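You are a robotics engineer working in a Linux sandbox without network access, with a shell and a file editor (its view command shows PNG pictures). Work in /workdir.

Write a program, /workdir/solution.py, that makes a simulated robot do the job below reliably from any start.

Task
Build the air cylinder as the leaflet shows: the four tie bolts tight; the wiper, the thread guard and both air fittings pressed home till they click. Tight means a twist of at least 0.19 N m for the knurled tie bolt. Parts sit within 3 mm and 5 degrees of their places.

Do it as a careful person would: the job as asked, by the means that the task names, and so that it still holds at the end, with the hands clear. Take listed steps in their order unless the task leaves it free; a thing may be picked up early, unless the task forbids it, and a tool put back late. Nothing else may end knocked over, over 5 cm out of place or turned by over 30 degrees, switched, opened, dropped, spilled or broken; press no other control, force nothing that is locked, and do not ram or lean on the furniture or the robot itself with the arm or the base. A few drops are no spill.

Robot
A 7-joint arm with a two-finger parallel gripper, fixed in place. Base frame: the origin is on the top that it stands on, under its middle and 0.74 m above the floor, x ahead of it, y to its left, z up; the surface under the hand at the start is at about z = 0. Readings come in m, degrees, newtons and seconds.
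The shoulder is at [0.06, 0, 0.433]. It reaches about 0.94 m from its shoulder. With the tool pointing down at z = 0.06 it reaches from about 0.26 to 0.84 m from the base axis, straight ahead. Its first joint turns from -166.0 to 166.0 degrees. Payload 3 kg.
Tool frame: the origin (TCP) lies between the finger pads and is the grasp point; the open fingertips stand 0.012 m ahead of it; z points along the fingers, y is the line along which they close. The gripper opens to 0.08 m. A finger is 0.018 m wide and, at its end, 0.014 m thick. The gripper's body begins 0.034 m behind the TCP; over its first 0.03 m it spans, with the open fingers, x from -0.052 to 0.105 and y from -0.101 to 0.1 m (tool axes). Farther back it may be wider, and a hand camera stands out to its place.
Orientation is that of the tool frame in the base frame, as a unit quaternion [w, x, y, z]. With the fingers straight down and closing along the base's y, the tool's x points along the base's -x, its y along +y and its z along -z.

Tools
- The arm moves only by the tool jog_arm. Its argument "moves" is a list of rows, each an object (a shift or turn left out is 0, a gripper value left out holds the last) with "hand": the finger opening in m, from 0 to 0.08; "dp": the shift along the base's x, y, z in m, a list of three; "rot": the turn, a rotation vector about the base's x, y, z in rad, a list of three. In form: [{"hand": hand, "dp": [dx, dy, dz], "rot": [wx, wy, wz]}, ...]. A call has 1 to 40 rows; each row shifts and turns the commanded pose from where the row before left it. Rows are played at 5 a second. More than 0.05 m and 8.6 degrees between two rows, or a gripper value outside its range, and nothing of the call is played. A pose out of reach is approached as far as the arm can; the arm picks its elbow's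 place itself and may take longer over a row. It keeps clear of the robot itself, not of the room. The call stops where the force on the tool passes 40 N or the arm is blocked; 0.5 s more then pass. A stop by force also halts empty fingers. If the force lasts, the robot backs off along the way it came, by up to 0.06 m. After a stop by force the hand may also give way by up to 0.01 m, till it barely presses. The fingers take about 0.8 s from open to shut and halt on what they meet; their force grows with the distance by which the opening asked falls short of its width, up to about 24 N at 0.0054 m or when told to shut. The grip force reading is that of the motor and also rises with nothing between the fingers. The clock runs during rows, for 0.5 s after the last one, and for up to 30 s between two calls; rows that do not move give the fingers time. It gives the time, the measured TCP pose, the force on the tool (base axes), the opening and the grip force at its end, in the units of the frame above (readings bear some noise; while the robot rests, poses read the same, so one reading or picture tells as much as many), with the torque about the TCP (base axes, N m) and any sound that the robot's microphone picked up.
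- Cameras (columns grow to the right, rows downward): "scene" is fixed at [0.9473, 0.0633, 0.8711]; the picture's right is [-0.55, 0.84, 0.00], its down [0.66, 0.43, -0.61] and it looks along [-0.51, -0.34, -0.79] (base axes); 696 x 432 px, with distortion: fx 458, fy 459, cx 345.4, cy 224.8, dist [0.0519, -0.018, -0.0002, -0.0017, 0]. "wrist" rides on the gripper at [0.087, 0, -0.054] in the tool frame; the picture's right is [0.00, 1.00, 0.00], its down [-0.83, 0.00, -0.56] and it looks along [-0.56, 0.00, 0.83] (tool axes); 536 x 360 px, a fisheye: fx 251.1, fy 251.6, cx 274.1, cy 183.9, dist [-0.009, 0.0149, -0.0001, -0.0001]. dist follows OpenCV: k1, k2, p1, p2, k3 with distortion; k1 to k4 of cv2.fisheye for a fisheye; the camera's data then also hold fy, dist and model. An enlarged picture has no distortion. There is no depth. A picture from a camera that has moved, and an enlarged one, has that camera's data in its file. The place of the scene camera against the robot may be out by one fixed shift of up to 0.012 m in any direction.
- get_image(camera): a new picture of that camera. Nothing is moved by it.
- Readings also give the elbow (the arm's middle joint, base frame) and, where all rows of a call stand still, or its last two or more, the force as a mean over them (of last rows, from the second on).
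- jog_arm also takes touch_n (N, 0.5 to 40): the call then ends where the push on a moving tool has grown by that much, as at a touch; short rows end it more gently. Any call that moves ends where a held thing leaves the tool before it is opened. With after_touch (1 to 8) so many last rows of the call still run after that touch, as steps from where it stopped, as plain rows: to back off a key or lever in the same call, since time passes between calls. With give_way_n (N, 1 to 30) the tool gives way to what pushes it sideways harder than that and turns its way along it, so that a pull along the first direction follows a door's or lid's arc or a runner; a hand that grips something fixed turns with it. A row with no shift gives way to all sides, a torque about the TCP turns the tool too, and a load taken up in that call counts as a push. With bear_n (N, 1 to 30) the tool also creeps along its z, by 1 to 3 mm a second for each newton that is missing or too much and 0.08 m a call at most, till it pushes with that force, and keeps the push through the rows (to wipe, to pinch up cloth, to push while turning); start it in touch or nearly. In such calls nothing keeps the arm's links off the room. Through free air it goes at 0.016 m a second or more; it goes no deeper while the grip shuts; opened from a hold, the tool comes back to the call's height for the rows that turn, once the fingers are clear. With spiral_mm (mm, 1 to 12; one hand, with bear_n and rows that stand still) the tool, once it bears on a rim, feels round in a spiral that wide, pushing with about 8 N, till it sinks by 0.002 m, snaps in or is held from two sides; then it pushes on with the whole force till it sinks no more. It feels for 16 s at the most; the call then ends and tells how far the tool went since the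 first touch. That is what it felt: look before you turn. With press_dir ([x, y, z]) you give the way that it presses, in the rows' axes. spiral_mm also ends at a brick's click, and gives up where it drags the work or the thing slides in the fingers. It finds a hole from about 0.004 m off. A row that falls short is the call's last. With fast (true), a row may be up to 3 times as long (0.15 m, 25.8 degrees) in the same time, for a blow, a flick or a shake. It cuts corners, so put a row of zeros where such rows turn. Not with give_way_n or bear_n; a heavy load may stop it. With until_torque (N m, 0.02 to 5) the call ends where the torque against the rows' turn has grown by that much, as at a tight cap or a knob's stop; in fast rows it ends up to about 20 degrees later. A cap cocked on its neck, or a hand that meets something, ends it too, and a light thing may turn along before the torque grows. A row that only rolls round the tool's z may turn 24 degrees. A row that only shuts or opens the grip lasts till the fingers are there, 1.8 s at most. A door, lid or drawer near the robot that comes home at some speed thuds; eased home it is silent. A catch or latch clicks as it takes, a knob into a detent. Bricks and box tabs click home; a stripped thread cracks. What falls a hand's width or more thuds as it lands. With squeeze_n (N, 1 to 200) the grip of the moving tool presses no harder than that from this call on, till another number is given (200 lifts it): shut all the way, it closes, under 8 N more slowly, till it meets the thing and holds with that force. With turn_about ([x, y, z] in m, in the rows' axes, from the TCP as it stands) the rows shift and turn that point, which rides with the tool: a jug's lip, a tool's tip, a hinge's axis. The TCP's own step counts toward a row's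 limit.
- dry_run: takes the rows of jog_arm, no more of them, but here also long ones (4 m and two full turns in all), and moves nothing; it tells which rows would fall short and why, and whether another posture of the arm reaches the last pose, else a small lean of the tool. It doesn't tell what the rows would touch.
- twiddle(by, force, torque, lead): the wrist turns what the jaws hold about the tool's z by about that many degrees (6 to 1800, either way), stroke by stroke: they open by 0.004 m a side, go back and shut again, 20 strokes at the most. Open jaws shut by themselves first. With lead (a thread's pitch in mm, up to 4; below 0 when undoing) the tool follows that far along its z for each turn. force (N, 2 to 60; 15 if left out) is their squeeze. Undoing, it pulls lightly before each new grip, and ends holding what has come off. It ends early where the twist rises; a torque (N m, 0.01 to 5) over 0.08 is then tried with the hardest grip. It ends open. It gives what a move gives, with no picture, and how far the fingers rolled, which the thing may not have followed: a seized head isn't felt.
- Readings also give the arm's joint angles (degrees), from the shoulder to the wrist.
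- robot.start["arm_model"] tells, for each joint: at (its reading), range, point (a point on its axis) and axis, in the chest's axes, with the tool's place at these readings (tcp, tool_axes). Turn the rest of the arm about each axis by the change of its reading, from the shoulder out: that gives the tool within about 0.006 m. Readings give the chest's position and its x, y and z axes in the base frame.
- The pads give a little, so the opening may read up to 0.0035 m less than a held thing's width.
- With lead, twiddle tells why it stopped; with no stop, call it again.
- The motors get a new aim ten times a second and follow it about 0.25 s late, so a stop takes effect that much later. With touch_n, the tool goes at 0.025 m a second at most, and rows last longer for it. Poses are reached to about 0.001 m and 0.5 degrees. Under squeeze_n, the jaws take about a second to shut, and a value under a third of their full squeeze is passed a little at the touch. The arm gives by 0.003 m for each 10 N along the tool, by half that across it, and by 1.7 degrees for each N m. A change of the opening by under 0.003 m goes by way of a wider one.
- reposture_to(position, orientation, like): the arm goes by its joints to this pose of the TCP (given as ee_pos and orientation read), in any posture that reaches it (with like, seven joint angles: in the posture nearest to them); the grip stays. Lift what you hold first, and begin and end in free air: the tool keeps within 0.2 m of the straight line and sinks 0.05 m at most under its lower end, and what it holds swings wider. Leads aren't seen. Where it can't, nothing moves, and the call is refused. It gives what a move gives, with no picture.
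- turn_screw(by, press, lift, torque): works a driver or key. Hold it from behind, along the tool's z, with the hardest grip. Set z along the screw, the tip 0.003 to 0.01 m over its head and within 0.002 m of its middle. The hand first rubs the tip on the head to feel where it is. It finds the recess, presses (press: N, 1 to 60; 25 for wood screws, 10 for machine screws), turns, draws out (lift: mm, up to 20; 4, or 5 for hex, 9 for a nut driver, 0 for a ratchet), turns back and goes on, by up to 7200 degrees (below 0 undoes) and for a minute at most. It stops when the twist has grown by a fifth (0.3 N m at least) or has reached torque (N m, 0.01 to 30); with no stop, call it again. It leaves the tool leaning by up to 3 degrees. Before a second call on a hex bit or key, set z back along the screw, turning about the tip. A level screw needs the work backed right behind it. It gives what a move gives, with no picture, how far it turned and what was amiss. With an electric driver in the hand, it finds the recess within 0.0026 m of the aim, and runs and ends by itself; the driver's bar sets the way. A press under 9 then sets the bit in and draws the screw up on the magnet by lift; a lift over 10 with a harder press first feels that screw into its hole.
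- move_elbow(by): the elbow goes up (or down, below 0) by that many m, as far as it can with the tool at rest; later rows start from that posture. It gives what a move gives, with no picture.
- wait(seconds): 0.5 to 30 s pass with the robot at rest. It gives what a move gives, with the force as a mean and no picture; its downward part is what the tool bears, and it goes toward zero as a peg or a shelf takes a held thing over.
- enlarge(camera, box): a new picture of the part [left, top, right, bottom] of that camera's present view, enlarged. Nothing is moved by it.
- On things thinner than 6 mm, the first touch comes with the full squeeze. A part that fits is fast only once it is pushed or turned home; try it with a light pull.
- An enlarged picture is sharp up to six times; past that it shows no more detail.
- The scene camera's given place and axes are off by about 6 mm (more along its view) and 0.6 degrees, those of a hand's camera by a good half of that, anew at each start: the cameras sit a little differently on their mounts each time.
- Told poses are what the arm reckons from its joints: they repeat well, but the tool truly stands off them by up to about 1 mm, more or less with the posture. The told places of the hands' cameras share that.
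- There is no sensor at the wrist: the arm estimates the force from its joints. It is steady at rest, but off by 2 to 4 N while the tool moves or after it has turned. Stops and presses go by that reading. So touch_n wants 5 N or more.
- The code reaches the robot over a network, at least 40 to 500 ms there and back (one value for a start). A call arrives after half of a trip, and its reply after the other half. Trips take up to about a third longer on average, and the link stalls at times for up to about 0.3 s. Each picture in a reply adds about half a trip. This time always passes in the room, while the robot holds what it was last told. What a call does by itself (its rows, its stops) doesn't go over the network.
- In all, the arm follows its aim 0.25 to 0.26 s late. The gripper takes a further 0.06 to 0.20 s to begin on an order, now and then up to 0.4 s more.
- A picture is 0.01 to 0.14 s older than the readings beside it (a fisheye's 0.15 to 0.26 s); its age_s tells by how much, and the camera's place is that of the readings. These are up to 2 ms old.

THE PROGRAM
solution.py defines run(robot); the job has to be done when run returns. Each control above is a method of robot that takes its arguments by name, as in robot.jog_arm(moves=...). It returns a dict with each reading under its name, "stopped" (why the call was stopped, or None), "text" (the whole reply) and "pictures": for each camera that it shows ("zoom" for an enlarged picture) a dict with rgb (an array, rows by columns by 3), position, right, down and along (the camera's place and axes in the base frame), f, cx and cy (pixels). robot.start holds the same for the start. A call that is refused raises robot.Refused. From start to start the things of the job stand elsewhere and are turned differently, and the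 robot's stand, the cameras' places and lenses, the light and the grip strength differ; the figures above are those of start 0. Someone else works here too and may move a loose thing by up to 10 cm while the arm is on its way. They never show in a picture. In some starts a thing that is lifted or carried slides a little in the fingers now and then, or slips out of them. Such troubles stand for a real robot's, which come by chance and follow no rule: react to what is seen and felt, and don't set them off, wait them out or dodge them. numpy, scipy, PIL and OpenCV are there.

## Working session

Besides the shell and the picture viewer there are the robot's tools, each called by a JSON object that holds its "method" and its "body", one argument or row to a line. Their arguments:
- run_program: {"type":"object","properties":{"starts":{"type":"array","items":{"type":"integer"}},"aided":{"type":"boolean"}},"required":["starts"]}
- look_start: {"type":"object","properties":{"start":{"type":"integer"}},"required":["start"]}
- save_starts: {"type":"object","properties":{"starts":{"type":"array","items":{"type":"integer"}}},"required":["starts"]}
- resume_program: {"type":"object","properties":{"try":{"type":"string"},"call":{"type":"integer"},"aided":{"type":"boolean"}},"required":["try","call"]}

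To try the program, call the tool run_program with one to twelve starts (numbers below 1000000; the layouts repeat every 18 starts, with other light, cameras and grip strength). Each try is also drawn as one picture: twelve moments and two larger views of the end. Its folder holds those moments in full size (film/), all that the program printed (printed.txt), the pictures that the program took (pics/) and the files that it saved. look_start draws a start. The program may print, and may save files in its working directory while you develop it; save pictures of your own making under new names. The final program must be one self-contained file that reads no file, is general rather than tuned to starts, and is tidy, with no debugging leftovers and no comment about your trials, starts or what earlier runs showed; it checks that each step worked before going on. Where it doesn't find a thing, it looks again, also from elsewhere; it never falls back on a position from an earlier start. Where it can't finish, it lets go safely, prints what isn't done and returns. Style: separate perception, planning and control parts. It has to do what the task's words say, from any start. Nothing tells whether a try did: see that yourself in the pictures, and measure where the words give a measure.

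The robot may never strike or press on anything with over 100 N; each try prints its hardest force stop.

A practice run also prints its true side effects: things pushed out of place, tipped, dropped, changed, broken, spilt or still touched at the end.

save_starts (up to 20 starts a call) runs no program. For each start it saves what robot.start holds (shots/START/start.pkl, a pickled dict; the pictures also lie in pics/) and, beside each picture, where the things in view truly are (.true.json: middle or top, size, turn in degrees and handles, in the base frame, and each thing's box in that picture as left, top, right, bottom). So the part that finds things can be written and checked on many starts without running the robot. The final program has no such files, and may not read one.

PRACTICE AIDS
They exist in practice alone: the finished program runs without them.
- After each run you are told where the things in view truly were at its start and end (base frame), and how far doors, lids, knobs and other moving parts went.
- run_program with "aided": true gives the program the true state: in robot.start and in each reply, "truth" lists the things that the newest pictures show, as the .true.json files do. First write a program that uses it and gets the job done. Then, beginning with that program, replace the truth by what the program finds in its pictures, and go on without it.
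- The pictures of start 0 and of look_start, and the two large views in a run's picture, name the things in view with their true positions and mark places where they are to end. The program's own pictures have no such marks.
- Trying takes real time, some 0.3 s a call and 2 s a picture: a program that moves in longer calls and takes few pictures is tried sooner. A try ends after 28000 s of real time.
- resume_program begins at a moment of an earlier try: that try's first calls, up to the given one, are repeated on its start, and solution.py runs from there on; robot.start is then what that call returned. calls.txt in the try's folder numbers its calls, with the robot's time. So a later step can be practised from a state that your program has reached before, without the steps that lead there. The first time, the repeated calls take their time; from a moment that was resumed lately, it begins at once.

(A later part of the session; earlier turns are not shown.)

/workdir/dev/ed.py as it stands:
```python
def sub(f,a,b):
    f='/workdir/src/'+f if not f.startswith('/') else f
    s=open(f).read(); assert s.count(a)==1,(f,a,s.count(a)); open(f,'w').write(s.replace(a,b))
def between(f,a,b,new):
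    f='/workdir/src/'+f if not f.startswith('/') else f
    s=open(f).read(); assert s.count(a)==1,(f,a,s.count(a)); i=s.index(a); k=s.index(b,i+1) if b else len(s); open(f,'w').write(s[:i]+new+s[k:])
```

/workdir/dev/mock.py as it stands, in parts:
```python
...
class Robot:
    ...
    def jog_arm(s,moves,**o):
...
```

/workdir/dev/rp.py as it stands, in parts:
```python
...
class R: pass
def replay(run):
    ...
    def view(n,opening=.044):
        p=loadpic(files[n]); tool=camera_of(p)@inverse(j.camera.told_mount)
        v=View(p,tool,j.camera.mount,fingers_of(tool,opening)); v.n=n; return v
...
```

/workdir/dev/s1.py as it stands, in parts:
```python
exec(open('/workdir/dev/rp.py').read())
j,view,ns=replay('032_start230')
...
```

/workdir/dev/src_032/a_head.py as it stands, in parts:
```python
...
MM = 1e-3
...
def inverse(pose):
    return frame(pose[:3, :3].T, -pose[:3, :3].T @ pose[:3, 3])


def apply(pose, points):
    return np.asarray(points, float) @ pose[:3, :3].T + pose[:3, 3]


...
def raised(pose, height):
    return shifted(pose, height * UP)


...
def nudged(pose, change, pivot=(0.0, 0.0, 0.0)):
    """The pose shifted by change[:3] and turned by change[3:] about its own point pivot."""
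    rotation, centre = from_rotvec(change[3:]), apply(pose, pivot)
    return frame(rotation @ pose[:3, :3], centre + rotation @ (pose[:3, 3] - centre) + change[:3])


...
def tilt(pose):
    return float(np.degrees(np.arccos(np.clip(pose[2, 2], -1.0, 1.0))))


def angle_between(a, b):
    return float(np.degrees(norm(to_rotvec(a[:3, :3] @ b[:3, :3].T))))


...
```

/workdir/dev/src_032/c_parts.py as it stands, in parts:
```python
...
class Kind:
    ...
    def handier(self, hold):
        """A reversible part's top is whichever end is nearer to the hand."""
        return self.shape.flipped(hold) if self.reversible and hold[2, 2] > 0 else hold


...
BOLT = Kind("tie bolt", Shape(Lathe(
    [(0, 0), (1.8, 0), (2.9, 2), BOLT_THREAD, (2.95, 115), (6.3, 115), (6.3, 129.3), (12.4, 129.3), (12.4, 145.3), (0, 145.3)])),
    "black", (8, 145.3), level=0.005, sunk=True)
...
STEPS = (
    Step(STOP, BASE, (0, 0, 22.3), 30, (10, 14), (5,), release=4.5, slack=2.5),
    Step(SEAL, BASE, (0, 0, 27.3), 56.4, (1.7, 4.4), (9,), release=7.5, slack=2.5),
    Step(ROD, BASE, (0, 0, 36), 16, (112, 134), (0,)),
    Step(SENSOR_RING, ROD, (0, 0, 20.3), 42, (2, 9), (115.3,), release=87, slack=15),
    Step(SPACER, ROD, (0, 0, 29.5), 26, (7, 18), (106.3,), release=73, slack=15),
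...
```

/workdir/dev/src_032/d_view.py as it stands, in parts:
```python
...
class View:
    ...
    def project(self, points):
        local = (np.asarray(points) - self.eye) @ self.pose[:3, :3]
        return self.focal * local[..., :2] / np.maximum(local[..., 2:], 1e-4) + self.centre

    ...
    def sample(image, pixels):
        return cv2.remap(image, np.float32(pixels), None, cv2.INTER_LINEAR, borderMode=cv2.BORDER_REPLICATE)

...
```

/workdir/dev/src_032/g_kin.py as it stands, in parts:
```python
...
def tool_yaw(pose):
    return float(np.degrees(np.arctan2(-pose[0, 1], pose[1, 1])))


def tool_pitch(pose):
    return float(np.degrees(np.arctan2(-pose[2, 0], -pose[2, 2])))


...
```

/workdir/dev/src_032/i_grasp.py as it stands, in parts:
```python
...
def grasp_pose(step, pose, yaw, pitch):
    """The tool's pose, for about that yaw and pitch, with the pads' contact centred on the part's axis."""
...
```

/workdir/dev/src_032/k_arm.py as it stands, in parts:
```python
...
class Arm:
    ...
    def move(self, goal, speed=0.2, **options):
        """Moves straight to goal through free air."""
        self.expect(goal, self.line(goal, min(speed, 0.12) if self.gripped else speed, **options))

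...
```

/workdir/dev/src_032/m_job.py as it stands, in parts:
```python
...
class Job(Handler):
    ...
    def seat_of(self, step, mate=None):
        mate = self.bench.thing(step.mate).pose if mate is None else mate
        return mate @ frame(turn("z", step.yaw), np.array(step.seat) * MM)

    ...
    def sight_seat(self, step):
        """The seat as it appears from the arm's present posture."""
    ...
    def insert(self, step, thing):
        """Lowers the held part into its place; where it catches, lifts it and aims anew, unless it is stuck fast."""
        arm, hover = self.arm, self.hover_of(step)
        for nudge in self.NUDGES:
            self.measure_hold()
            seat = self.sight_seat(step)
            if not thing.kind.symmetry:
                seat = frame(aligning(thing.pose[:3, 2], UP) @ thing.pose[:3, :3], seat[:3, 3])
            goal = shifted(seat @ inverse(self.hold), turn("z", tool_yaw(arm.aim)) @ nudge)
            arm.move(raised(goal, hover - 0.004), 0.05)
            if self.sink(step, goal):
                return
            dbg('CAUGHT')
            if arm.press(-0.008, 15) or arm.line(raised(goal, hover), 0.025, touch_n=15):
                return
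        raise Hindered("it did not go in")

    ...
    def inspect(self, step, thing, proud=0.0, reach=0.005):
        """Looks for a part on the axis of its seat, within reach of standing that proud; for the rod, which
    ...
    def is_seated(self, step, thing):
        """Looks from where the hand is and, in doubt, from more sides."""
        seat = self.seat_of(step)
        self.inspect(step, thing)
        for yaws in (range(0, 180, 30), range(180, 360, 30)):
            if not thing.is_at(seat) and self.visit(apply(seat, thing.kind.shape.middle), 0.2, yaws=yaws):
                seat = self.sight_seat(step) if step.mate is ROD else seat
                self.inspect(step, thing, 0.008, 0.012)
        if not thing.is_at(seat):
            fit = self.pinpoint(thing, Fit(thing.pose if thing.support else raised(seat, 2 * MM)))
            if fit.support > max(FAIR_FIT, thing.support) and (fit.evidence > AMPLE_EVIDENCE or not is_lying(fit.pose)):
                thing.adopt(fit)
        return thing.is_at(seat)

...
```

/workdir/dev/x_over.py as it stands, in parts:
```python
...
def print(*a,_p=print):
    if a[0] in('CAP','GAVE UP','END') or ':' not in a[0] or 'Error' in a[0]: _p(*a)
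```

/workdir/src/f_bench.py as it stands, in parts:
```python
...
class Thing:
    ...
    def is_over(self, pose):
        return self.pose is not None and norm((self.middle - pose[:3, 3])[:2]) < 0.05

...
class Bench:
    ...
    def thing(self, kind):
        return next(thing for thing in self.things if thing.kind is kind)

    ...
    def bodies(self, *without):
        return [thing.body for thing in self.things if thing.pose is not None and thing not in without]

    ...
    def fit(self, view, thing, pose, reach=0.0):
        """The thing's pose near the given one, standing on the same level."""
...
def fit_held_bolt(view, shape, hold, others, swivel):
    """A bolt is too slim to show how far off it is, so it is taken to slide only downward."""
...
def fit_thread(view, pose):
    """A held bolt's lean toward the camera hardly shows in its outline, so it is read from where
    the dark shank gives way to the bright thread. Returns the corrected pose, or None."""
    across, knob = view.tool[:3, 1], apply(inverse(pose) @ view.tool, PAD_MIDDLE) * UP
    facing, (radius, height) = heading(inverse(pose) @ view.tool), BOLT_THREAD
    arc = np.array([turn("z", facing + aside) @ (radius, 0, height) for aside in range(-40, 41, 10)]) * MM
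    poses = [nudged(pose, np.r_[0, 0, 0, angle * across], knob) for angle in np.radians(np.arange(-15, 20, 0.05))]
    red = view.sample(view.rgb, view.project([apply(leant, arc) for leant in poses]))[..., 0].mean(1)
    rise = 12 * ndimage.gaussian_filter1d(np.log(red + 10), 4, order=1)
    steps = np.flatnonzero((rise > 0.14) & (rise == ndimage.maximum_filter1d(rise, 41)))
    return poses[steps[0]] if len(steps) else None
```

View /tmp/m230c.png

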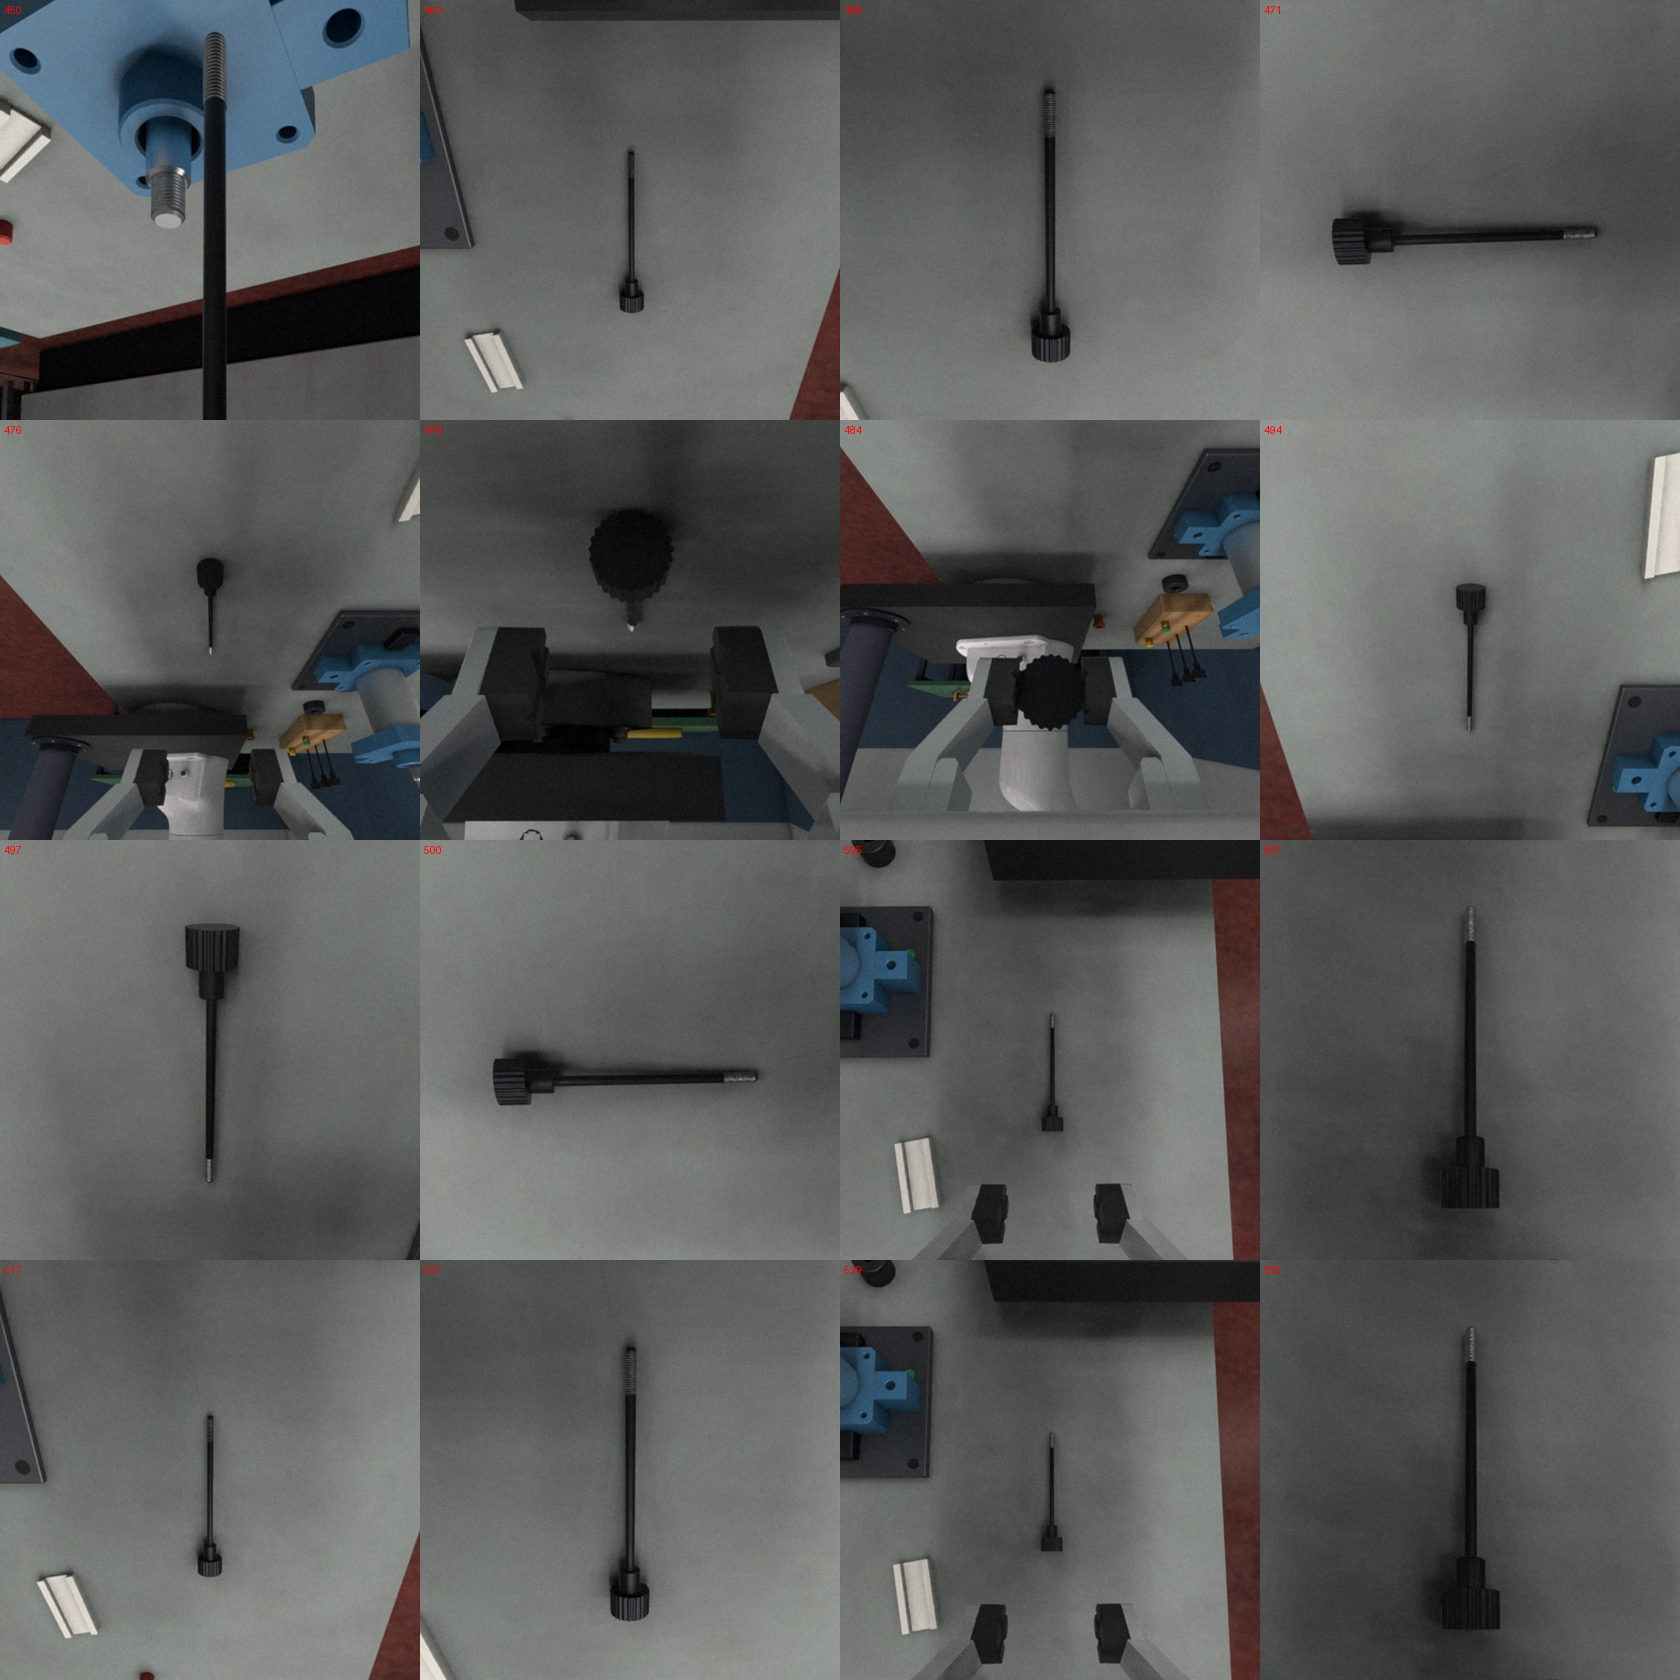

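```bash
cd /workdir; cat src/k_arm.py; sed -n 425,480p runs/032_start230/calls.txt | awk '{printf "%s:%s:%s ", $1, $2, $4}'; ls dev | tr '\n' ' '
```

```text
# ======================================================================================
# Control
# ======================================================================================

class Setback(Exception):
    """A step did not go as planned."""


class Hindered(Setback):
    """The arm could not go where it was sent."""


class Slipped(Setback):
    """The held part has left the hand."""


class Arm:
    """The arm's moves and its last readings. Its joints stick a little, so moves are reckoned
    from the commanded pose (aim) and not from the measured one."""

    STILL = {"rot": [0.0, 0.0, 0.0]}
    SHUT = 0.0025

    def __init__(self, robot):
        self.robot, self.kinematics = robot, Kinematics(robot.start)
        self.gripped = 0.0  # the width of what the fingers have closed on
        self.clicks = 0  # how many catches were heard to take, less those that were heard to give way
        self.note(robot.start)

    def note(self, reply, aim=None, at_rest=False):
        """Takes in a reply. Returns why the call was stopped, or None."""
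        self.reply, self.at_rest = reply, at_rest
        self.pose, self.joints, self.opening = tool_of(reply), np.array(reply["joint angles"]), reply["opening"]
        self.aim = self.pose if aim is None or reply["stopped"] else aim
        for sounds in re.findall(r"^heard.*", reply["text"], re.MULTILINE):
            self.clicks += sounds.count("click") + sounds.count("snap") - sounds.count("pop")
        if self.gripped and self.opening < max(self.gripped - 5 * MM, self.SHUT):
            self.gripped = 0.0
            raise Slipped("it slipped out of the fingers")
        return reply["stopped"]

    @property
    def stance(self):
        return Stance(self.aim, self.joints)

    def rest(self):
        if not self.at_rest:
            self.note(self.robot.wait(seconds=0.5), self.aim, True)

    def path(self, poses, hand=None, **options):
        """Goes through the poses, five a second. Returns why it was stopped, or None."""
        poses = [self.aim, *poses]
        rows = [{"dp": (b - a)[:3, 3].tolist(), "rot": to_rotvec(b[:3, :3] @ a[:3, :3].T).tolist()} for a, b in zip(poses, poses[1:])]
        if hand is not None:
            rows[0]["hand"] = float(hand)
        try:
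            stopped = self.note(self.robot.jog_arm(moves=[*rows, self.STILL], **options), poses[-1], True)
        except self.robot.Refused as refusal:
            raise Hindered(f"the move was refused ({refusal})") from None
        if stopped and "on the row's line" in stopped:
            way = unit(poses[-1][:3, 3] - poses[0][:3, 3])
            self.aim = shifted(poses[-1], way * (way @ (self.pose - poses[-1])[:3, 3]))
        return stopped

    def line(self, goal, speed=0.2, **options):
        """Moves straight to goal. Returns why it was stopped, or None."""
        change = np.r_[(goal - self.aim)[:3, 3], to_rotvec(goal[:3, :3] @ self.aim[:3, :3].T)]
        count = int(np.clip(np.ceil(max(norm(change[:3]) / (0.2 * speed), norm(change[3:]) / 0.1)), 1, 39))
        return self.path([nudged(self.aim, change * row / count) for row in range(1, count + 1)], **options)

    def move(self, goal, speed=0.2, **options):
        """Moves straight to goal through free air."""
        self.expect(goal, self.line(goal, min(speed, 0.12) if self.gripped else speed, **options))

    def swing(self, stance):
        """Goes by the joints; a swing that is refused as too wide is made in halves."""
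        orientation = np.roll(Rotation.from_matrix(stance.pose[:3, :3]).as_quat(), 1)
        try:
            reply = self.robot.reposture_to(
                position=stance.pose[:3, 3].tolist(), orientation=orientation.tolist(), like=stance.joints.tolist())
        except self.robot.Refused as refusal:
            if np.abs(stance.joints - self.joints).max() < 20:
                raise Hindered(f"the arm found no way ({refusal})") from None
            self.swing_to((self.joints + stance.joints) / 2)
            self.swing(stance)
        else:
            self.expect(stance.pose, self.note(reply, stance.pose))

    def swing_to(self, joints):
        self.swing(Stance(self.kinematics.forward(joints)[0], joints))

    def expect(self, pose, stopped):
        if stopped and "left the tool" in stopped:
            raise Slipped("it has left the fingers")
        if stopped or norm(pose[:3, 3] - self.pose[:3, 3]) > 0.012:
            self.aim = self.pose
            raise Hindered(f"the arm fell short ({stopped or 'out of reach'})")

    def lower(self, goal, rims):
        """Sinks to goal till it touches, slowly where it passes rims (heights over goal)."""
        height, heights = self.aim[2, 3] - goal[2, 3], []
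        while height > 0 or not heights:
            free = min((height - rim - 0.003 for rim in rims if height > rim - 0.0025), default=1.0)
            height = max(height - np.clip(free, 0.0015, 0.045), 0.0)
            heights.append(height)
        return self.path([raised(goal, height) for height in heights], touch_n=7)

    def press(self, depth, force):
        """Pushes straight down, slowly, by depth or till the push has grown by force."""
        return self.line(raised(self.aim, -depth), 0.005, touch_n=force)

    def open_hand(self, opening):
        self.gripped = 0.0
        self.note(self.robot.jog_arm(moves=[{"hand": float(opening)}, self.STILL]), self.aim, True)

    def shut_hand(self):
        self.open_hand(0.0)
        self.gripped = self.opening if self.opening >= self.SHUT else 0.0

    def unwind(self):
        """Rolls the hand away from its stops, since near them the elbow strays aside."""
        wound = self.joints[6] - self.kinematics.limits[6].mean()
        if abs(wound) > 100:
            self.move(self.aim @ frame(turn("z", -0.8 * wound)))

    def screw(self, angle, torque):
        """Turns the bolt between the fingers by angle at most, with the hardest grip, so that the pads do not
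        slip before the twist is felt. Returns how far they turned, and the twist (N m) at which they
        stopped: 0 if the bolt still runs freely, None if something else stopped them."""
        opening = self.opening
        stopped = self.note(self.robot.twiddle(by=float(angle), force=60, torque=torque, lead=BOLT_PITCH))
        rolled = self.reply.get("fingers rolled", 0.0)
        if self.opening < opening - 4 * MM:
            self.open_hand(opening)
        if not stopped:
            return rolled, 0.0
        if slip := re.search(r"at about ([\d.]+) N m", stopped):
            return rolled, float(slip[1])
        return rolled, torque if "twist" in stopped else None


425:961.8:wait 426:961.9:enlarge 427:963.8:jog_arm 428:963.9:enlarge 429:965.0:jog_arm 430:967.2:jog_arm 431:968.4:jog_arm 432:969.4:jog_arm 433:972.1:jog_arm 434:972.2:enlarge 435:977.1:jog_arm 436:978.3:reposture_to 437:980.7:jog_arm 438:982.8:jog_arm 439:984.3:jog_arm 440:986.3:jog_arm 441:988.0:reposture_to 442:989.1:wait 443:989.3:enlarge 444:998.4:reposture_to 445:999.5:wait 446:999.6:enlarge 447:1002.8:reposture_to 448:1004.0:wait 449:1004.1:enlarge 450:1016.1:jog_arm 451:1017.4:jog_arm 452:1021.1:reposture_to 453:1022.2:wait 454:1022.3:enlarge 455:1024.1:jog_arm 456:1024.2:enlarge 457:1025.3:jog_arm 458:1027.4:jog_arm 459:1028.8:jog_arm 460:1029.8:jog_arm 461:1032.1:jog_arm 462:1033.4:jog_arm 463:1034.6:jog_arm 464:1036.8:reposture_to 465:1037.9:wait 466:1038.0:enlarge 467:1047.9:reposture_to 468:1049.0:wait 469:1049.2:enlarge 470:1052.3:reposture_to 471:1053.4:wait 472:1053.5:enlarge 473:1065.6:jog_arm 474:1066.8:jog_arm 475:1070.4:reposture_to 476:1071.5:wait 477:1071.7:enlarge 478:1073.4:jog_arm 479:1073.5:enlarge 480:1074.6:jog_arm aik.py base.py bs.py by.py by2.py c1.py c2.py c3.py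 c4.py c5.py c6.py c7.py c8.py cal.pkl dbg.py e1.py ed.py final.sh final_028.py final_032.py g1.py g2.py g3.py g4.py h1.py h10.py h11.py h12.py h2.py h3.py h4.py h5.py h6.py h7.py h8.py h9.py holds.pkl k1.py lay.py lay2.py layouts.pkl lg.sh lib.py mk.sh mkplan.py mock.py mock2.py mock3.py mock4.py mockall.sh mont.py mont2.py orth.py p1.py p2.py p3.py p4.py pole.py pr.py q1.py q2.py q3.py q4.py q5.py q6.py q7.py q8.py r1.py r2.py r3.py r4.py r5.py res.py rp.py s1.py s2.py s3.py s4.py s5.py show.py slips.py smoke.py snaps.pkl src_011 src_028 src_032 sum.sh sum2.py t1.py t2.py t3.py t4.py t5.py t6.py t7.py t8.py tr.py util.py x_bolt.py x_drop.py x_null.py x_one.py x_over.py x_plan.py x_probe.py 
```

```bash
cd /workdir; cat src/i_grasp.py; cat dev/mk.sh dev/final.sh
```

```text
PAD = np.array([(x, 0, z) for x in np.linspace(-9, 9, 19) for z in np.linspace(-5.5, 12, 18)]) * MM
PITCHES = (0, 10, -10, 18, -20, 25, 29, -30, 32, -38, -43, -48, -56)


def skewed(step, pose):
    """The pose turned about the gripped spot till the part lies square between the fingers."""
    return nudged(pose, (0, 0, 0, 0, 0, np.radians(step.skew)), np.mean(step.grip) * MM * UP)


def grasp_pose(step, pose, yaw, pitch):
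    """The tool's pose, for about that yaw and pitch, with the pads' contact centred on the part's axis."""
    shape, (tips, top) = step.kind.shape, np.array(step.grip) * MM
    ground = apply(pose, shape.cloud)[:, 2].min() + 1.2 * MM
    pose = skewed(step, pose)
    if tilt(pose) > 135:
        pose, tips, top = shape.flipped(pose), shape.height - top + 1.5 * MM, shape.height - tips + 1.5 * MM
    axes, axis = tool_pose((0, 0, 0), yaw, pitch)[:3, :3], pose[:3, 2]
    axes = aligning(axes[:, 1], unit(axes[:, 1] - axis * (axis @ axes[:, 1]))) @ axes
    pad = PAD @ axes.T @ pose[:3, :3]
    contact = pad[pad[:, 2] <= pad[:, 2].min() + top - tips].mean(0) + step.overhang * MM * axes[:, 2] @ pose[:3, :3]
    tool = frame(axes, apply(pose, (*(np.array(step.centre) * MM - contact[:2]), tips - pad[:, 2].min())))
    return raised(tool, max(ground - apply(tool, PAD)[:, 2].min(), 0.0))


def is_lying(pose):
    return 30 < tilt(pose) < 150


def grips_for(step, pose):
    """The ways to grip a part at pose: the proper one, and then makeshifts that are good enough
    to turn it over or to move it to where there is more room."""
    shape, makeshift = step.kind.shape, partial(replace, step, pitches=(90, -90), overhang=0.0)
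    height = shape.height / MM
    if step.kind is HEAD:
        by_lug = [makeshift(width=32, grip=(9, 25), centre=PORT)] if abs(pose[2, 1]) < 0.2 else []
        by_spigot = makeshift(width=49.6, grip=(1.5, 7), pitches=(180,))
        return [step, *by_lug] if tilt(pose) < 150 else [*by_lug, by_spigot]
    if not is_lying(pose):
        return [step] if step.kind.sunk else [step, makeshift(overhang=9.0)]
    if height > 60:
        radii = np.arange(0, 40, 0.1)
        width = 2 * radii[shape.contains(np.c_[radii, 0 * radii, height / 2 + 0 * radii])].max()
        farther_down = [makeshift(width=width, grip=(tips, tips + 18), overhang=overhang)
                        for overhang in (0.0, 4.0) for tips in (90, 62, 34) if tips < step.grip[0] - 20]
        return [step, *farther_down, *(replace(grip, skew=skew) for skew in (25, -25) for grip in [step, *farther_down[:3]])]
    by_ends = [makeshift(skew=skew, width=height, grip=(height / 2 - 10, height / 2 + 10), overhang=overhang)
               for skew in (85, 70, 110) for overhang in (0.0, 0.6 * shape.radius / MM)]
    return [step, *by_ends, *(makeshift(skew=skew) for skew in (22, -22))]


def pitch_of(hold):
    """The pitch at which the hand holds the part upright."""
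    return float(np.degrees(np.arctan2(-hold[0, 2], -hold[2, 2])))


def opening_for(step):
    return min(step.width * MM + 0.014, 0.08)


def best_stances(space, poses, joints):
    """The stances for those (pose, cost) options that are in reach and clear, the best first."""
    stances = []
    for pose, cost in poses:
        gap = space.hand_gap(pose)
        stance = space.stance(pose) if gap > 0.3 * MM else None
        if stance:
            stance.strain += cost + max(16 - gap / MM, 0) ** 2
            stances.append(stance)
    return sorted(stances, key=lambda stance: stance.strain + effort(joints, stance.joints) / 2)


def grasps(space, step, pose, joints, pitches=PITCHES):
    """Stances that grip a part at pose; those with which it is best put in come first."""
    if is_lying(pose):
        along = np.degrees(np.arctan2(pose[1, 2], pose[0, 2])) + step.skew
        yaws = [(along, 0), (along + 180, 0)]
    elif step.kind.symmetry:
        yaws = [(heading(pose) + yaw, abs(wrap(2 * yaw + 180))) for yaw in range(0, 360, 180 if any(step.centre) else 15)]
    else:
        yaws = [(yaw, 0) for yaw in range(0, 360, 10)]
    options = []
    for pitch, (yaw, cost) in itertools.product({*step.pitches, *pitches}, yaws):
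        tool = grasp_pose(step, pose, yaw, pitch)
        misfits = np.abs(wrap(pitch_of(step.kind.handier(inverse(tool) @ pose)) - np.array(step.pitches)))
        reaches_over = tool[:3, 2] @ pose[:3, :2] @ step.centre > 5
        if not reaches_over:
            options.append((tool, cost + min(7 * misfits + 30 * np.maximum(misfits - 125, 0) + 25 * np.arange(len(misfits)))))
    return best_stances(space, options, joints)


def placings(space, kind, seat, hold, joints):
    """Stances that put a part, held at hold in the tool's frame, at seat; last of all those that only just fit."""
    facing = tool_yaw(seat @ inverse(hold)) - heading(seat)
    for spacing in (15, 3):
        spins = [0] if kind.symmetry else np.arange(0, 360, spacing) - facing
        yield from best_stances(space, [(seat @ frame(turn("z", spin)) @ inverse(hold), 0) for spin in spins], joints)


def roominess(space, point):
    """How well a part at point can be got at: by the room all round it, and by how well it is within reach."""
    room = np.linalg.norm((space.points - point)[space.points[:, 2] >= point[2], :2], axis=1).min()
    return min(room, 0.15) - 0.5 * max(abs(space.kinematics.distance(point) - 0.48) - 0.08, 0)


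def free_spot(space, base, near):
    grid = itertools.product(np.arange(-0.12, 0.25, 0.03), np.arange(-0.45, 0.46, 0.03), [0.0])
    return max(apply(base, list(grid)), key=lambda point: roominess(space, point) - 0.03 * norm(point - near))


def shoves(space, thing, joints, hover):
    """For a low thing that cannot be gripped where it lies: the level shift that takes it to more room, and
    the stances from which the shut fingers sink by hover to behind it, or else onto it, to shift it so."""
    points = apply(thing.pose, thing.kind.shape.cloud)
    low, high = points[:, 2].min(), points[:, 2].max()
    foot = np.r_[points[points[:, 2] > high - 2 * MM, :2].mean(0), low + 0.004]
    way = max((turn("z", yaw)[:, 0] for yaw in range(0, 360, 15)),
              key=lambda way: sum(roominess(space, foot + length * way) for length in (0.02, 0.05)))
    behind = foot + way * (((points - foot) @ way)[np.abs((points - foot) @ np.cross(way, UP)) < 0.018].min() - 0.019)
    tips = [(behind - 2 * MM * UP, 0), (np.r_[behind[:2], high - 0.005], 30), (np.r_[foot[:2] + 0.004 * way[:2], high], 200)]
    options = [(tool_pose(tip, yaw, pitch) @ frame(None, (-0.009 * np.sign(pitch), 0, -0.012)), cost + abs(pitch))
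               for (tip, cost), yaw, pitch in itertools.product(tips, range(0, 360, 15), (0, 25, -25, -45)) if tip[2] > low + MM]
    stances = [stance for stance in best_stances(space, options, joints) if high - low < 0.06
               and (end := space.beside(stance, 0.05 * way)) and space.line_is_clear(stance, end)]
    return 0.05 * way, [top for stance in stances if (top := space.beside(stance, hover * UP)) and space.line_is_clear(stance, top)]


def set_downs(space, step, hold, spot, joints):
    """Stances that put a held part down at spot: upright if it stands well and the hand can hold it
    nearly so; or else on its side, pointing so that it is then easily gripped; or else upside down."""
    shape = step.kind.shape

    def misfit_of(pose, wanted):
        if not shape.sides:
            return abs(tilt(pose) - wanted)
        return min(tilt(pose @ inverse(rest)) for rest in shape.rests if round(tilt(rest)) == wanted)

    def best_for(yaw, wanted, leeway):
        options = []
        for tool in (tool_pose(spot, yaw, pitch) for pitch in range(-92, 81, 4)):
            if (misfit := misfit_of(tool @ hold, wanted)) < leeway:
                points = apply(tool @ hold, shape.cloud)
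                options.append((shifted(tool, spot - (*points.mean(0)[:2], points[:, 2].min())), 25 * misfit))
        return best_stances(space, options, joints)[:1]

    for wanted, leeway in [(90, 45)] if step.kind.sunk else [(0, 18), (90, 8), (90, 24), (180, 18)]:
        stances = [stance for yaw in range(0, 360, 30) for stance in best_for(yaw, wanted, leeway)]
        for stance in stances if wanted == 90 else ():
            stance.strain += min((grasp.strain for grasp in grasps(space, step, stance.pose @ hold, joints)), default=5 * CONTORTED)
        yield from sorted(stances, key=lambda stance: stance.strain + effort(joints, stance.joints) / 2)


def standoff(space, without, thing, grasp):
    """The stance just before a grasp, from which the hand goes straight to it; None if there is no room.
    without is the space as it would be without the thing."""
    points = apply(thing.pose, thing.kind.shape.cloud) - grasp.pose[:3, 3]
    for back in (-grasp.pose[:3, 2], UP, unit(-grasp.pose[:3, 2] * (1, 1, 0.45))):
        between = np.abs(points @ np.cross(back, grasp.pose[:3, 1])) < 0.015
        stance = space.beside(grasp, back * (0.034 + (points[between] @ back).max(initial=0)))
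        if stance and space.gap(stance) > 0 and without.line_is_clear(grasp, stance):
            return stance
    return None


#!/bin/sh
cd /workdir && cat src/*.py "$@" dev/dbg.py > solution.py && python3 -B -c "import solution" && echo built
#!/bin/sh
cd /workdir && cat src/*.py | grep -v '^\s*dbg(' > solution.py && python3 -B -c "import solution" && echo final built
```

```bash
cd /workdir/dev; cat > e1.py <<'E'
from ed import *
between('f_bench.py','    poses = [nudged(pose, np.r_[0, 0, 0, angle * across], knob)','    return poses[steps[0]]','''    angles = np.arange(-15, 20, 0.05)
    poses = [nudged(pose, np.r_[0, 0, 0, angle * across], knob) for angle in np.radians(angles)]
    red = view.sample(view.rgb, view.project([apply(leant, arc) for leant in poses]))[..., 0].mean(1)
    rise = 18 * ndimage.gaussian_filter1d(np.log(red + 100), 6, order=1)
    steps = np.flatnonzero((rise > 0.05 + 0.002 * np.abs(angles)) & (rise == ndimage.maximum_filter1d(rise, 41)))
''')
sub('f_bench.py','''the dark shank gives way to the bright thread. Returns the corrected pose, or None."""''','''the dark shank gives way to the bright thread; the larger the lean, the clearer that step has to be.
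    Returns the corrected pose, or None."""''')
sub('m_job.py','''        """Lowers the held part into its place; where it catches, lifts it and aims anew, unless it is stuck fast."""
''','''        """Lowers the held part into its place. Aims anew after the hand had to be turned far to right the part,
        and after lifting a part that has caught, unless it is stuck fast."""
''')
sub('m_job.py','''            arm.move(raised(goal, hover - 0.004), 0.05)
''','''            righted = angle_between(arm.aim, goal) > 5
            arm.move(raised(goal, hover - 0.004), 0.05)
            if righted:
                continue
''')
sub('m_job.py','''        """Looks from where the hand is and, in doubt, from more sides."""
        seat = self.seat_of(step)
        self.inspect(step, thing)
''','''        """Looks from where the hand is, if that is close by, and in doubt from more sides."""
        seat = self.seat_of(step)
        if thing.is_over(self.arm.pose):
            self.inspect(step, thing)
''')
E
python3 e1.py; cd ..; grep -n "def angle_between" -A4 src/*.py
cat > solution.py <<'E'
def run(robot):
    print(robot.start["text"][:400])
    r = robot.enlarge(camera="wrist", box=[150, 20, 400, 270])
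    for _ in range(4):
        r = robot.jog_arm(moves=[{"dp": [0, 0, 0.008]}, {"rot": [0, 0, 0]}])
        print(r["opening"], r["ee_pos"], r["stopped"])
        robot.get_image(camera="wrist")
E
```

```text
src/a_head.py:98:def angle_between(a, b):
src/a_head.py-99-    return float(np.degrees(norm(to_rotvec(a[:3, :3] @ b[:3, :3].T))))
src/a_head.py-100-
src/a_head.py-101-
src/a_head.py-102-def aligning(a, b):
```

{"method": "resume_program", "body": {
  "try": "032_start230",
  "call": 459
}}

```text
start 230: the program ran to its end; ended at 1034 s after 9 calls; force stops 0; side effects: cy bolt0 is still touched; picture: runs/033_start230/film.png
truly, at the start (base frame, m): barrel seal middle [0.247, 0.516, 0.012], turned -80.0 degrees; yellow end stop middle [0.504, 0.328, 0.007], turned -57.0 degrees; cylinder barrel middle [0.287, 0.678, 0.045], turned -84.0 degrees; piston rod middle [0.413, 0.501, 0.075], turned -12.0 degrees; sensor ring middle [0.421, 0.595, 0.005], turned 153.0 degrees; stroke spacer middle [0.489, 0.465, 0.009], turned -163.0 degrees; bumper ring middle [0.261, 0.416, 0.005], turned -17.0 degrees; cylinder head middle [0.151, 0.343, 0.021], turned 101.0 degrees; bronze rod bush middle [0.2, -0.083, 0.014], turned 155.0 degrees; knurled tie bolt middle [0.389, 0.02, 0.077], turned -89.0 degrees; knurled tie bolt middle [0.389, -0.043, 0.077], turned -89.0 degrees; knurled tie bolt middle [0.391, -0.101, 0.077], turned -89.0 degrees; knurled tie bolt middle [0.391, -0.163, 0.077], turned -89.0 degrees; rod wiper middle [0.315, 0.102, 0.009], turned 138.0 degrees; red thread guard middle [0.173, 0.632, 0.01], turned -90.0 degrees; green air fitting middle [0.33, -0.012, 0.045], turned -89.0 degrees
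truly, at the end (base frame, m): cylinder barrel middle [0.33, 0.28, 0.077], turned -64.0 degrees; piston rod middle [0.33, 0.279, 0.111], turned -23.0 degrees; cylinder head middle [0.329, 0.262, 0.135], turned -95.0 degrees; bronze rod bush middle [0.2, -0.083, 0.014], turned 155.0 degrees; knurled tie bolt middle [0.091, 0.394, 0.039], turned -16.0 degrees; knurled tie bolt middle [0.389, -0.043, 0.077], turned -89.0 degrees; knurled tie bolt middle [0.391, -0.1, 0.077], turned -89.0 degrees; knurled tie bolt middle [0.391, -0.163, 0.077], turned -89.0 degrees; rod wiper middle [0.315, 0.102, 0.009], turned 138.0 degrees; green air fitting middle [0.33, -0.012, 0.045], turned -89.0 degrees; yellow air fitting middle [0.331, -0.132, 0.045], turned -89.0 degrees; seal rest middle [0.248, 0.515, 0.005], turned -80.0 degrees
clock: 1028.8
ee_pos: [0.0915, 0.468, 0.0161]
orientation: [-0.231, -0.667, 0.67, -0.23]
contact_force: [1.2, 0.3, 1.0]
mean force: [1.04, 0.17, 0.92]
moment: [0.05, -0.07, 0.17]
opening: 0.0235
grip_force: 37.0
joint angles: [85.7, 53.3, 1.1, 104.0, -3.1, 60.6, -0.6]
elbow: [0.0811, 0.302, 0.556]
joints allow a turn about the tool's z of: [150.0, -240.0]
chest position: [-0.0001, 0.0002, 0.4329]

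0.0235 [0.0913, 0.4685, 0.0244] None
0.0235 [0.091, 0.4681, 0.0316] None
0.0235 [0.091, 0.4681, 0.0401] None
0.0235 [0.0916, 0.4686, 0.0472] None
```

```bash
cd /workdir; cp dev/final_032.py solution.py; ls runs/033_start230/pics | tail -14; python3 - <<'E'
from PIL import Image
import glob
fs=sorted(glob.glob('/workdir/runs/033_start230/pics/*.png'))[-5:]
ims=[Image.open(f) for f in (fs[0],fs[1],fs[-1])]
im=Image.new('RGB',(sum(i.width for i in ims),max(i.height for i in ims))); x=0
for i in ims: im.paste(i,(x,0)); x+=i.width
im.save('/tmp/a.png')
E
```

```text
512_zoom.json
512_zoom.png
514_wrist.json
514_wrist.png
516_wrist.json
516_wrist.png
518_wrist.json
518_wrist.png
520_wrist.json
520_wrist.png
```

View /tmp/a.png

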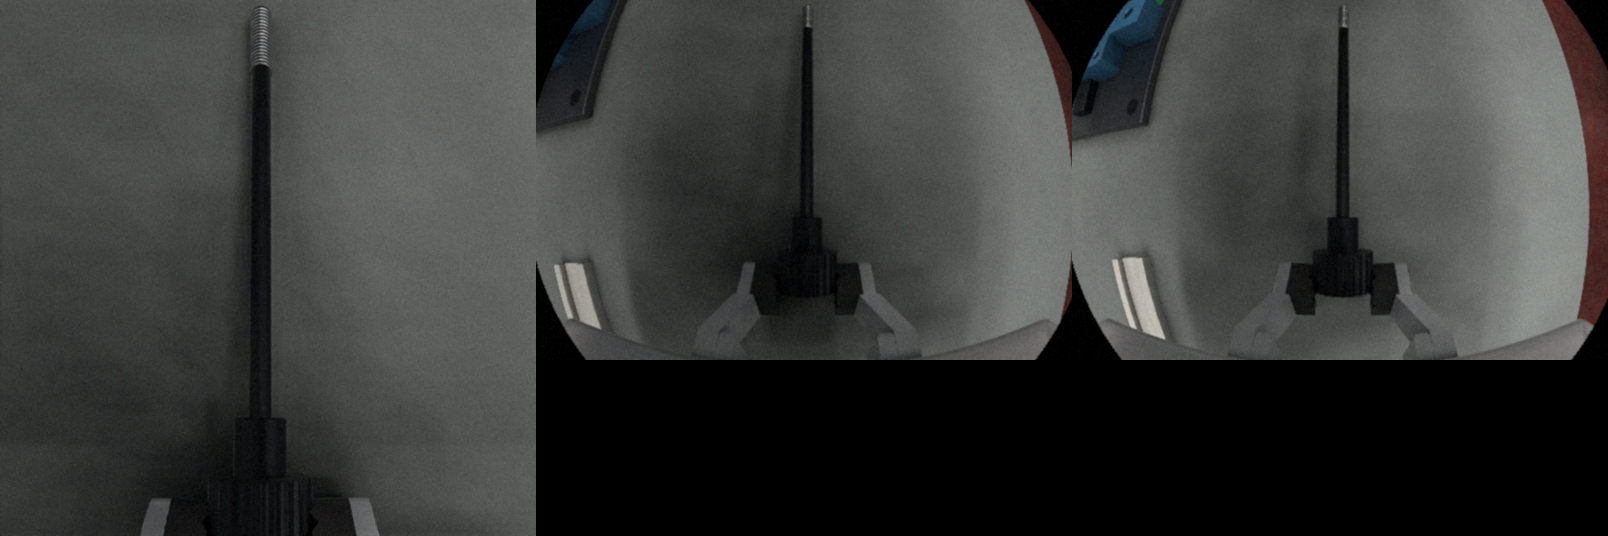

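```bash
cd /workdir; cat > solution.py <<'E'
def run(robot):
    for rows in ([{"dp": [0, 0, 0.008]}], [{"dp": [0, 0, 0.0226]}] * 8):
        r = robot.jog_arm(moves=[*rows, {"rot": [0, 0, 0]}])
        print(r["clock"], r["opening"], r["ee_pos"], r["stopped"], [l for l in r["text"].splitlines() if l.startswith("heard")])
    robot.get_image(camera="wrist")
E
```

```text
(no output)
```

{"method": "resume_program", "body": {
  "try": "032_start230",
  "call": 459
}}

```text
start 230: the program ran to its end; ended at 1032 s after 3 calls; force stops 0; side effects: cy bolt0 is still touched; picture: runs/034_start230/film.png
truly, at the start (base frame, m): barrel seal middle [0.247, 0.516, 0.012], turned -80.0 degrees; yellow end stop middle [0.504, 0.328, 0.007], turned -57.0 degrees; cylinder barrel middle [0.287, 0.678, 0.045], turned -84.0 degrees; piston rod middle [0.413, 0.501, 0.075], turned -12.0 degrees; sensor ring middle [0.421, 0.595, 0.005], turned 153.0 degrees; stroke spacer middle [0.489, 0.465, 0.009], turned -163.0 degrees; bumper ring middle [0.261, 0.416, 0.005], turned -17.0 degrees; cylinder head middle [0.151, 0.343, 0.021], turned 101.0 degrees; bronze rod bush middle [0.2, -0.083, 0.014], turned 155.0 degrees; knurled tie bolt middle [0.389, 0.02, 0.077], turned -89.0 degrees; knurled tie bolt middle [0.389, -0.043, 0.077], turned -89.0 degrees; knurled tie bolt middle [0.391, -0.101, 0.077], turned -89.0 degrees; knurled tie bolt middle [0.391, -0.163, 0.077], turned -89.0 degrees; rod wiper middle [0.315, 0.102, 0.009], turned 138.0 degrees; red thread guard middle [0.173, 0.632, 0.01], turned -90.0 degrees; green air fitting middle [0.33, -0.012, 0.045], turned -89.0 degrees
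truly, at the end (base frame, m): cylinder barrel middle [0.33, 0.28, 0.077], turned -64.0 degrees; piston rod middle [0.33, 0.279, 0.111], turned -23.0 degrees; cylinder head middle [0.329, 0.262, 0.135], turned -95.0 degrees; bronze rod bush middle [0.2, -0.083, 0.014], turned 155.0 degrees; knurled tie bolt middle [0.09, 0.394, 0.197], turned -16.0 degrees; knurled tie bolt middle [0.389, -0.043, 0.077], turned -89.0 degrees; knurled tie bolt middle [0.391, -0.1, 0.077], turned -89.0 degrees; knurled tie bolt middle [0.391, -0.163, 0.077], turned -89.0 degrees; rod wiper middle [0.315, 0.102, 0.009], turned 138.0 degrees; red thread guard middle [0.173, 0.632, 0.01], turned -90.0 degrees; green air fitting middle [0.33, -0.012, 0.045], turned -89.0 degrees; yellow air fitting middle [0.331, -0.132, 0.045], turned -89.0 degrees; seal rest middle [0.248, 0.515, 0.005], turned -80.0 degrees
1029.8 0.0235 [0.0911, 0.4684, 0.0243] None []
1032.3 0.0235 [0.0914, 0.4679, 0.2048] None []
```

```bash
cd /workdir; cp dev/final_032.py solution.py; sed -n 480,512p runs/032_start230/calls.txt | awk '{printf "%s:%s:%s ", $1, $2, $4}'; grep -h "left the tool" runs/0[23]*/log.txt | cut -c1-260 | head -8
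```

```text
480:1074.6:jog_arm 481:1076.8:jog_arm 482:1078.0:jog_arm 483:1079.0:jog_arm 484:1081.7:jog_arm 485:1082.9:jog_arm 486:1085.2:reposture_to 487:1086.3:wait 488:1086.5:enlarge 489:1096.3:reposture_to 490:1097.4:wait 491:1097.5:enlarge 492:1100.6:reposture_to 493:1101.8:wait 494:1101.9:enlarge 495:1115.7:jog_arm 496:1117.0:jog_arm 497:1120.8:reposture_to 498:1121.9:wait 499:1122.0:enlarge 500:1123.8:jog_arm 501:1123.9:enlarge 502:1125.0:jog_arm 503:1127.1:jog_arm 504:1128.3:jog_arm 505:1129.3:jog_arm 506:1132.0:jog_arm 507:1132.1:enlarge 508:1135.4:jog_arm 509:1138.3:reposture_to 510:1139.8:jog_arm 511:1141.4:reposture_to 512:1142.5:wait 56 reposture_to  -> t=113.6 p=[335.4, 480.9, 209.5] F=[1.8, -0.7, 0.8] w=0.0 g=24.3 q=[55, 21, 5, 127, -4, 32, -173] STOPPED<the held thing left the tool; the commanded pose is now the measured one> | heard: thud | stopped: the held thing left the tool; the co
491 reposture_to  -> t=1542.3 p=[425.7, 624.1, 107.2] F=[1.3, -0.8, -0.6] w=0.0 g=25.0 q=[56, 57, 4, 79, -5, 44, -138] STOPPED<the held thing left the tool; the commanded pose is now the measured one> | stopped: the held thing left the tool; the commanded pose
446 reposture_to  -> t=1628.8 p=[296.2, 167.9, 148.5] F=[3.0, -2.9, -3.2] w=0.0 g=23.8 q=[66, 20, -33, 147, 26, 59, -70] STOPPED<the held thing left the tool; the commanded pose is now the measured one> | heard: thud | stopped: the held thing left the tool; th
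204 jog_arm n=9 dp=[71.5, -90.0, 152.5] -> t=449.6 p=[283.6, -135.4, 69.0] F=[-1.0, -1.2, 1.7] w=0.0 g=18.4 STOPPED<stopped in row 1: the held thing left the tool; the commanded pose is now the measured one> | stopped in row 1: the held thing left the tool; th
97 jog_arm n=8 dp=[0.0, 0.0, 166.6] -> t=171.8 p=[556.1, 489.6, 256.8] F=[-0.1, -2.5, -1.6] w=0.0 g=28.8 STOPPED<stopped in row 7: the held thing left the tool; the commanded pose is now the measured one> | stopped in row 7: the held thing left the tool; the c
55 jog_arm n=8 dp=[0.0, 0.0, 166.3] -> t=111.1 p=[691.5, 71.5, 196.4] F=[0.6, 1.2, -1.9] w=0.0 g=21.9 STOPPED<stopped in row 8: the held thing left the tool; the commanded pose is now the measured one> | heard: thud | stopped in row 8: the held thing left the 
307 jog_arm n=5 dp=[0.0, 0.0, 43.0] -> t=570.8 p=[447.7, -41.1, 192.5] F=[1.2, -0.1, -0.3] w=0.0 g=31.4 STOPPED<stopped in row 5: the held thing left the tool; the commanded pose is now the measured one> | stopped in row 5: the held thing left the tool; the co
136 jog_arm n=6 dp=[0.0, 0.0, 176.1] -> t=233.5 p=[531.2, 556.8, 42.6] F=[-1.3, 0.5, 0.5] w=0.0 g=18.8 STOPPED<stopped in row 1: the held thing left the tool; the commanded pose is now the measured one> | stopped in row 1: the held thing left the tool; the com
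```

```bash
cd /workdir; cat > dev/s6.py <<'E'
exec(open('/workdir/dev/rp.py').read())
import re
L=[]
for f in sorted(glob.glob('/workdir/runs/0[23]*/log.txt')):
    step=None
    for l in open(f):
        if '=====' in l: step=l.split('=====')[1].strip()
        if l.startswith('    mate') and step and (step.startswith('tie bolt') or 'bush' in step or 'yellow air' in step):
            s,sh=map(float,l.split()[1:3]); L.append((sh,s,f.split('/')[-2],step))
print(len(L)); 
for lo,hi in ((0,.15),(.15,.25),(.25,.35),(.35,.5),(.5,1.1)):
    S=sorted((round(s,2),r[-7:],st[-2:]) for sh,s,r,st in L if lo<=sh<hi); print(lo,hi,len(S),S[:7],S[len(S)//2][0] if S else '')
j,view,ns=replay('032_start230')
for i in range(8):
    p=j.bench.parts[i]; p.pose=j.seat_of(STEPS[i]); p.loose=False
for n in (282,316,323,329,364,372,420,450):
    v=view(n,.0225); j.look=lambda *a: v
    try: j.sight_seat(STEPS[8])
    except Setback as e: print(n,e)
# the thread with the new rule
step=STEPS[8]; t=j.bench.parts[8]; v=view(273,.032); f=j.bench.fit(v,t,t.pose,.005)
g=grasp_pose(step,f.pose,tool_yaw(v.tool),tool_pitch(v.tool)); hold=BOLT.handier(inverse(g)@f.pose)
f=fit_held_bolt(view(281,.0225),BOLT.shape,hold,j.bench.bodies(t),18); print(f.support,f.pose[:3,3]/MM,tilt(f.pose))
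E
python3 dev/s6.py
```

```text
904
0 0.15 3 [(0.0, 'tart221', '10'), (0.0, 'tart224', ' 8'), (0.72, 'tart221', ' 8')] 0.0
0.15 0.25 3 [(0.08, 'tart224', '11'), (0.1, 'tart224', '11'), (0.11, 'tart224', '11')] 0.1
0.25 0.35 0 [] 
0.35 0.5 62 [(0.09, 'tart224', '11'), (0.75, 'tart172', 'er'), (0.76, 'tart132', '15'), (0.76, 'tart150', '15'), (0.76, 'tart181', '15'), (0.76, 'tart221', '10'), (0.77, 'tart128', '15')] 0.79
0.5 1.1 836 [(0.03, 'tart224', '11'), (0.05, 'tart224', '11'), (0.07, 'tart224', '10'), (0.08, 'tart214', ' 8'), (0.08, 'tart224', 'er'), (0.16, 'tart224', ' 9'), (0.21, 'tart226', ' 8')] 0.71
    mate 0.7672019945243407 0.9514450867052023 [0.66 0.17 0.57] 0.029962861624369452
    mate 0.32091164101641234 0.9546460176991151 [-0.23  0.13 -0.  ] -1.6367504615715234
316 the head is no longer in its place
    mate 0.44408078518166105 0.9545957918050941 [0.   0.04 0.27] -3.092997052674747
    mate 0.3339113768450379 0.9519553072625698 [ 0.01 -0.14  0.11] -1.9772141665262382
329 the head is no longer in its place
    mate 0.7214262863739919 0.6371463714637147 [ 0.48  0.49 -0.15] -4.30316852367622
    mate 0.735872282676008 0.6169950738916257 [0.39 0.17 0.16] -4.508871600435441
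    mate 0.6935106678268549 0.5749414519906323 [ 1.41 -1.08  0.02] -3.8205125576842818
    mate 0.6712572830288454 0.5690866510538641 [ 1.04 -1.17  0.14] -5.60098560942879
0.7027113019640414 [363.93 245.83 161.97] 0.2567595997225271
```

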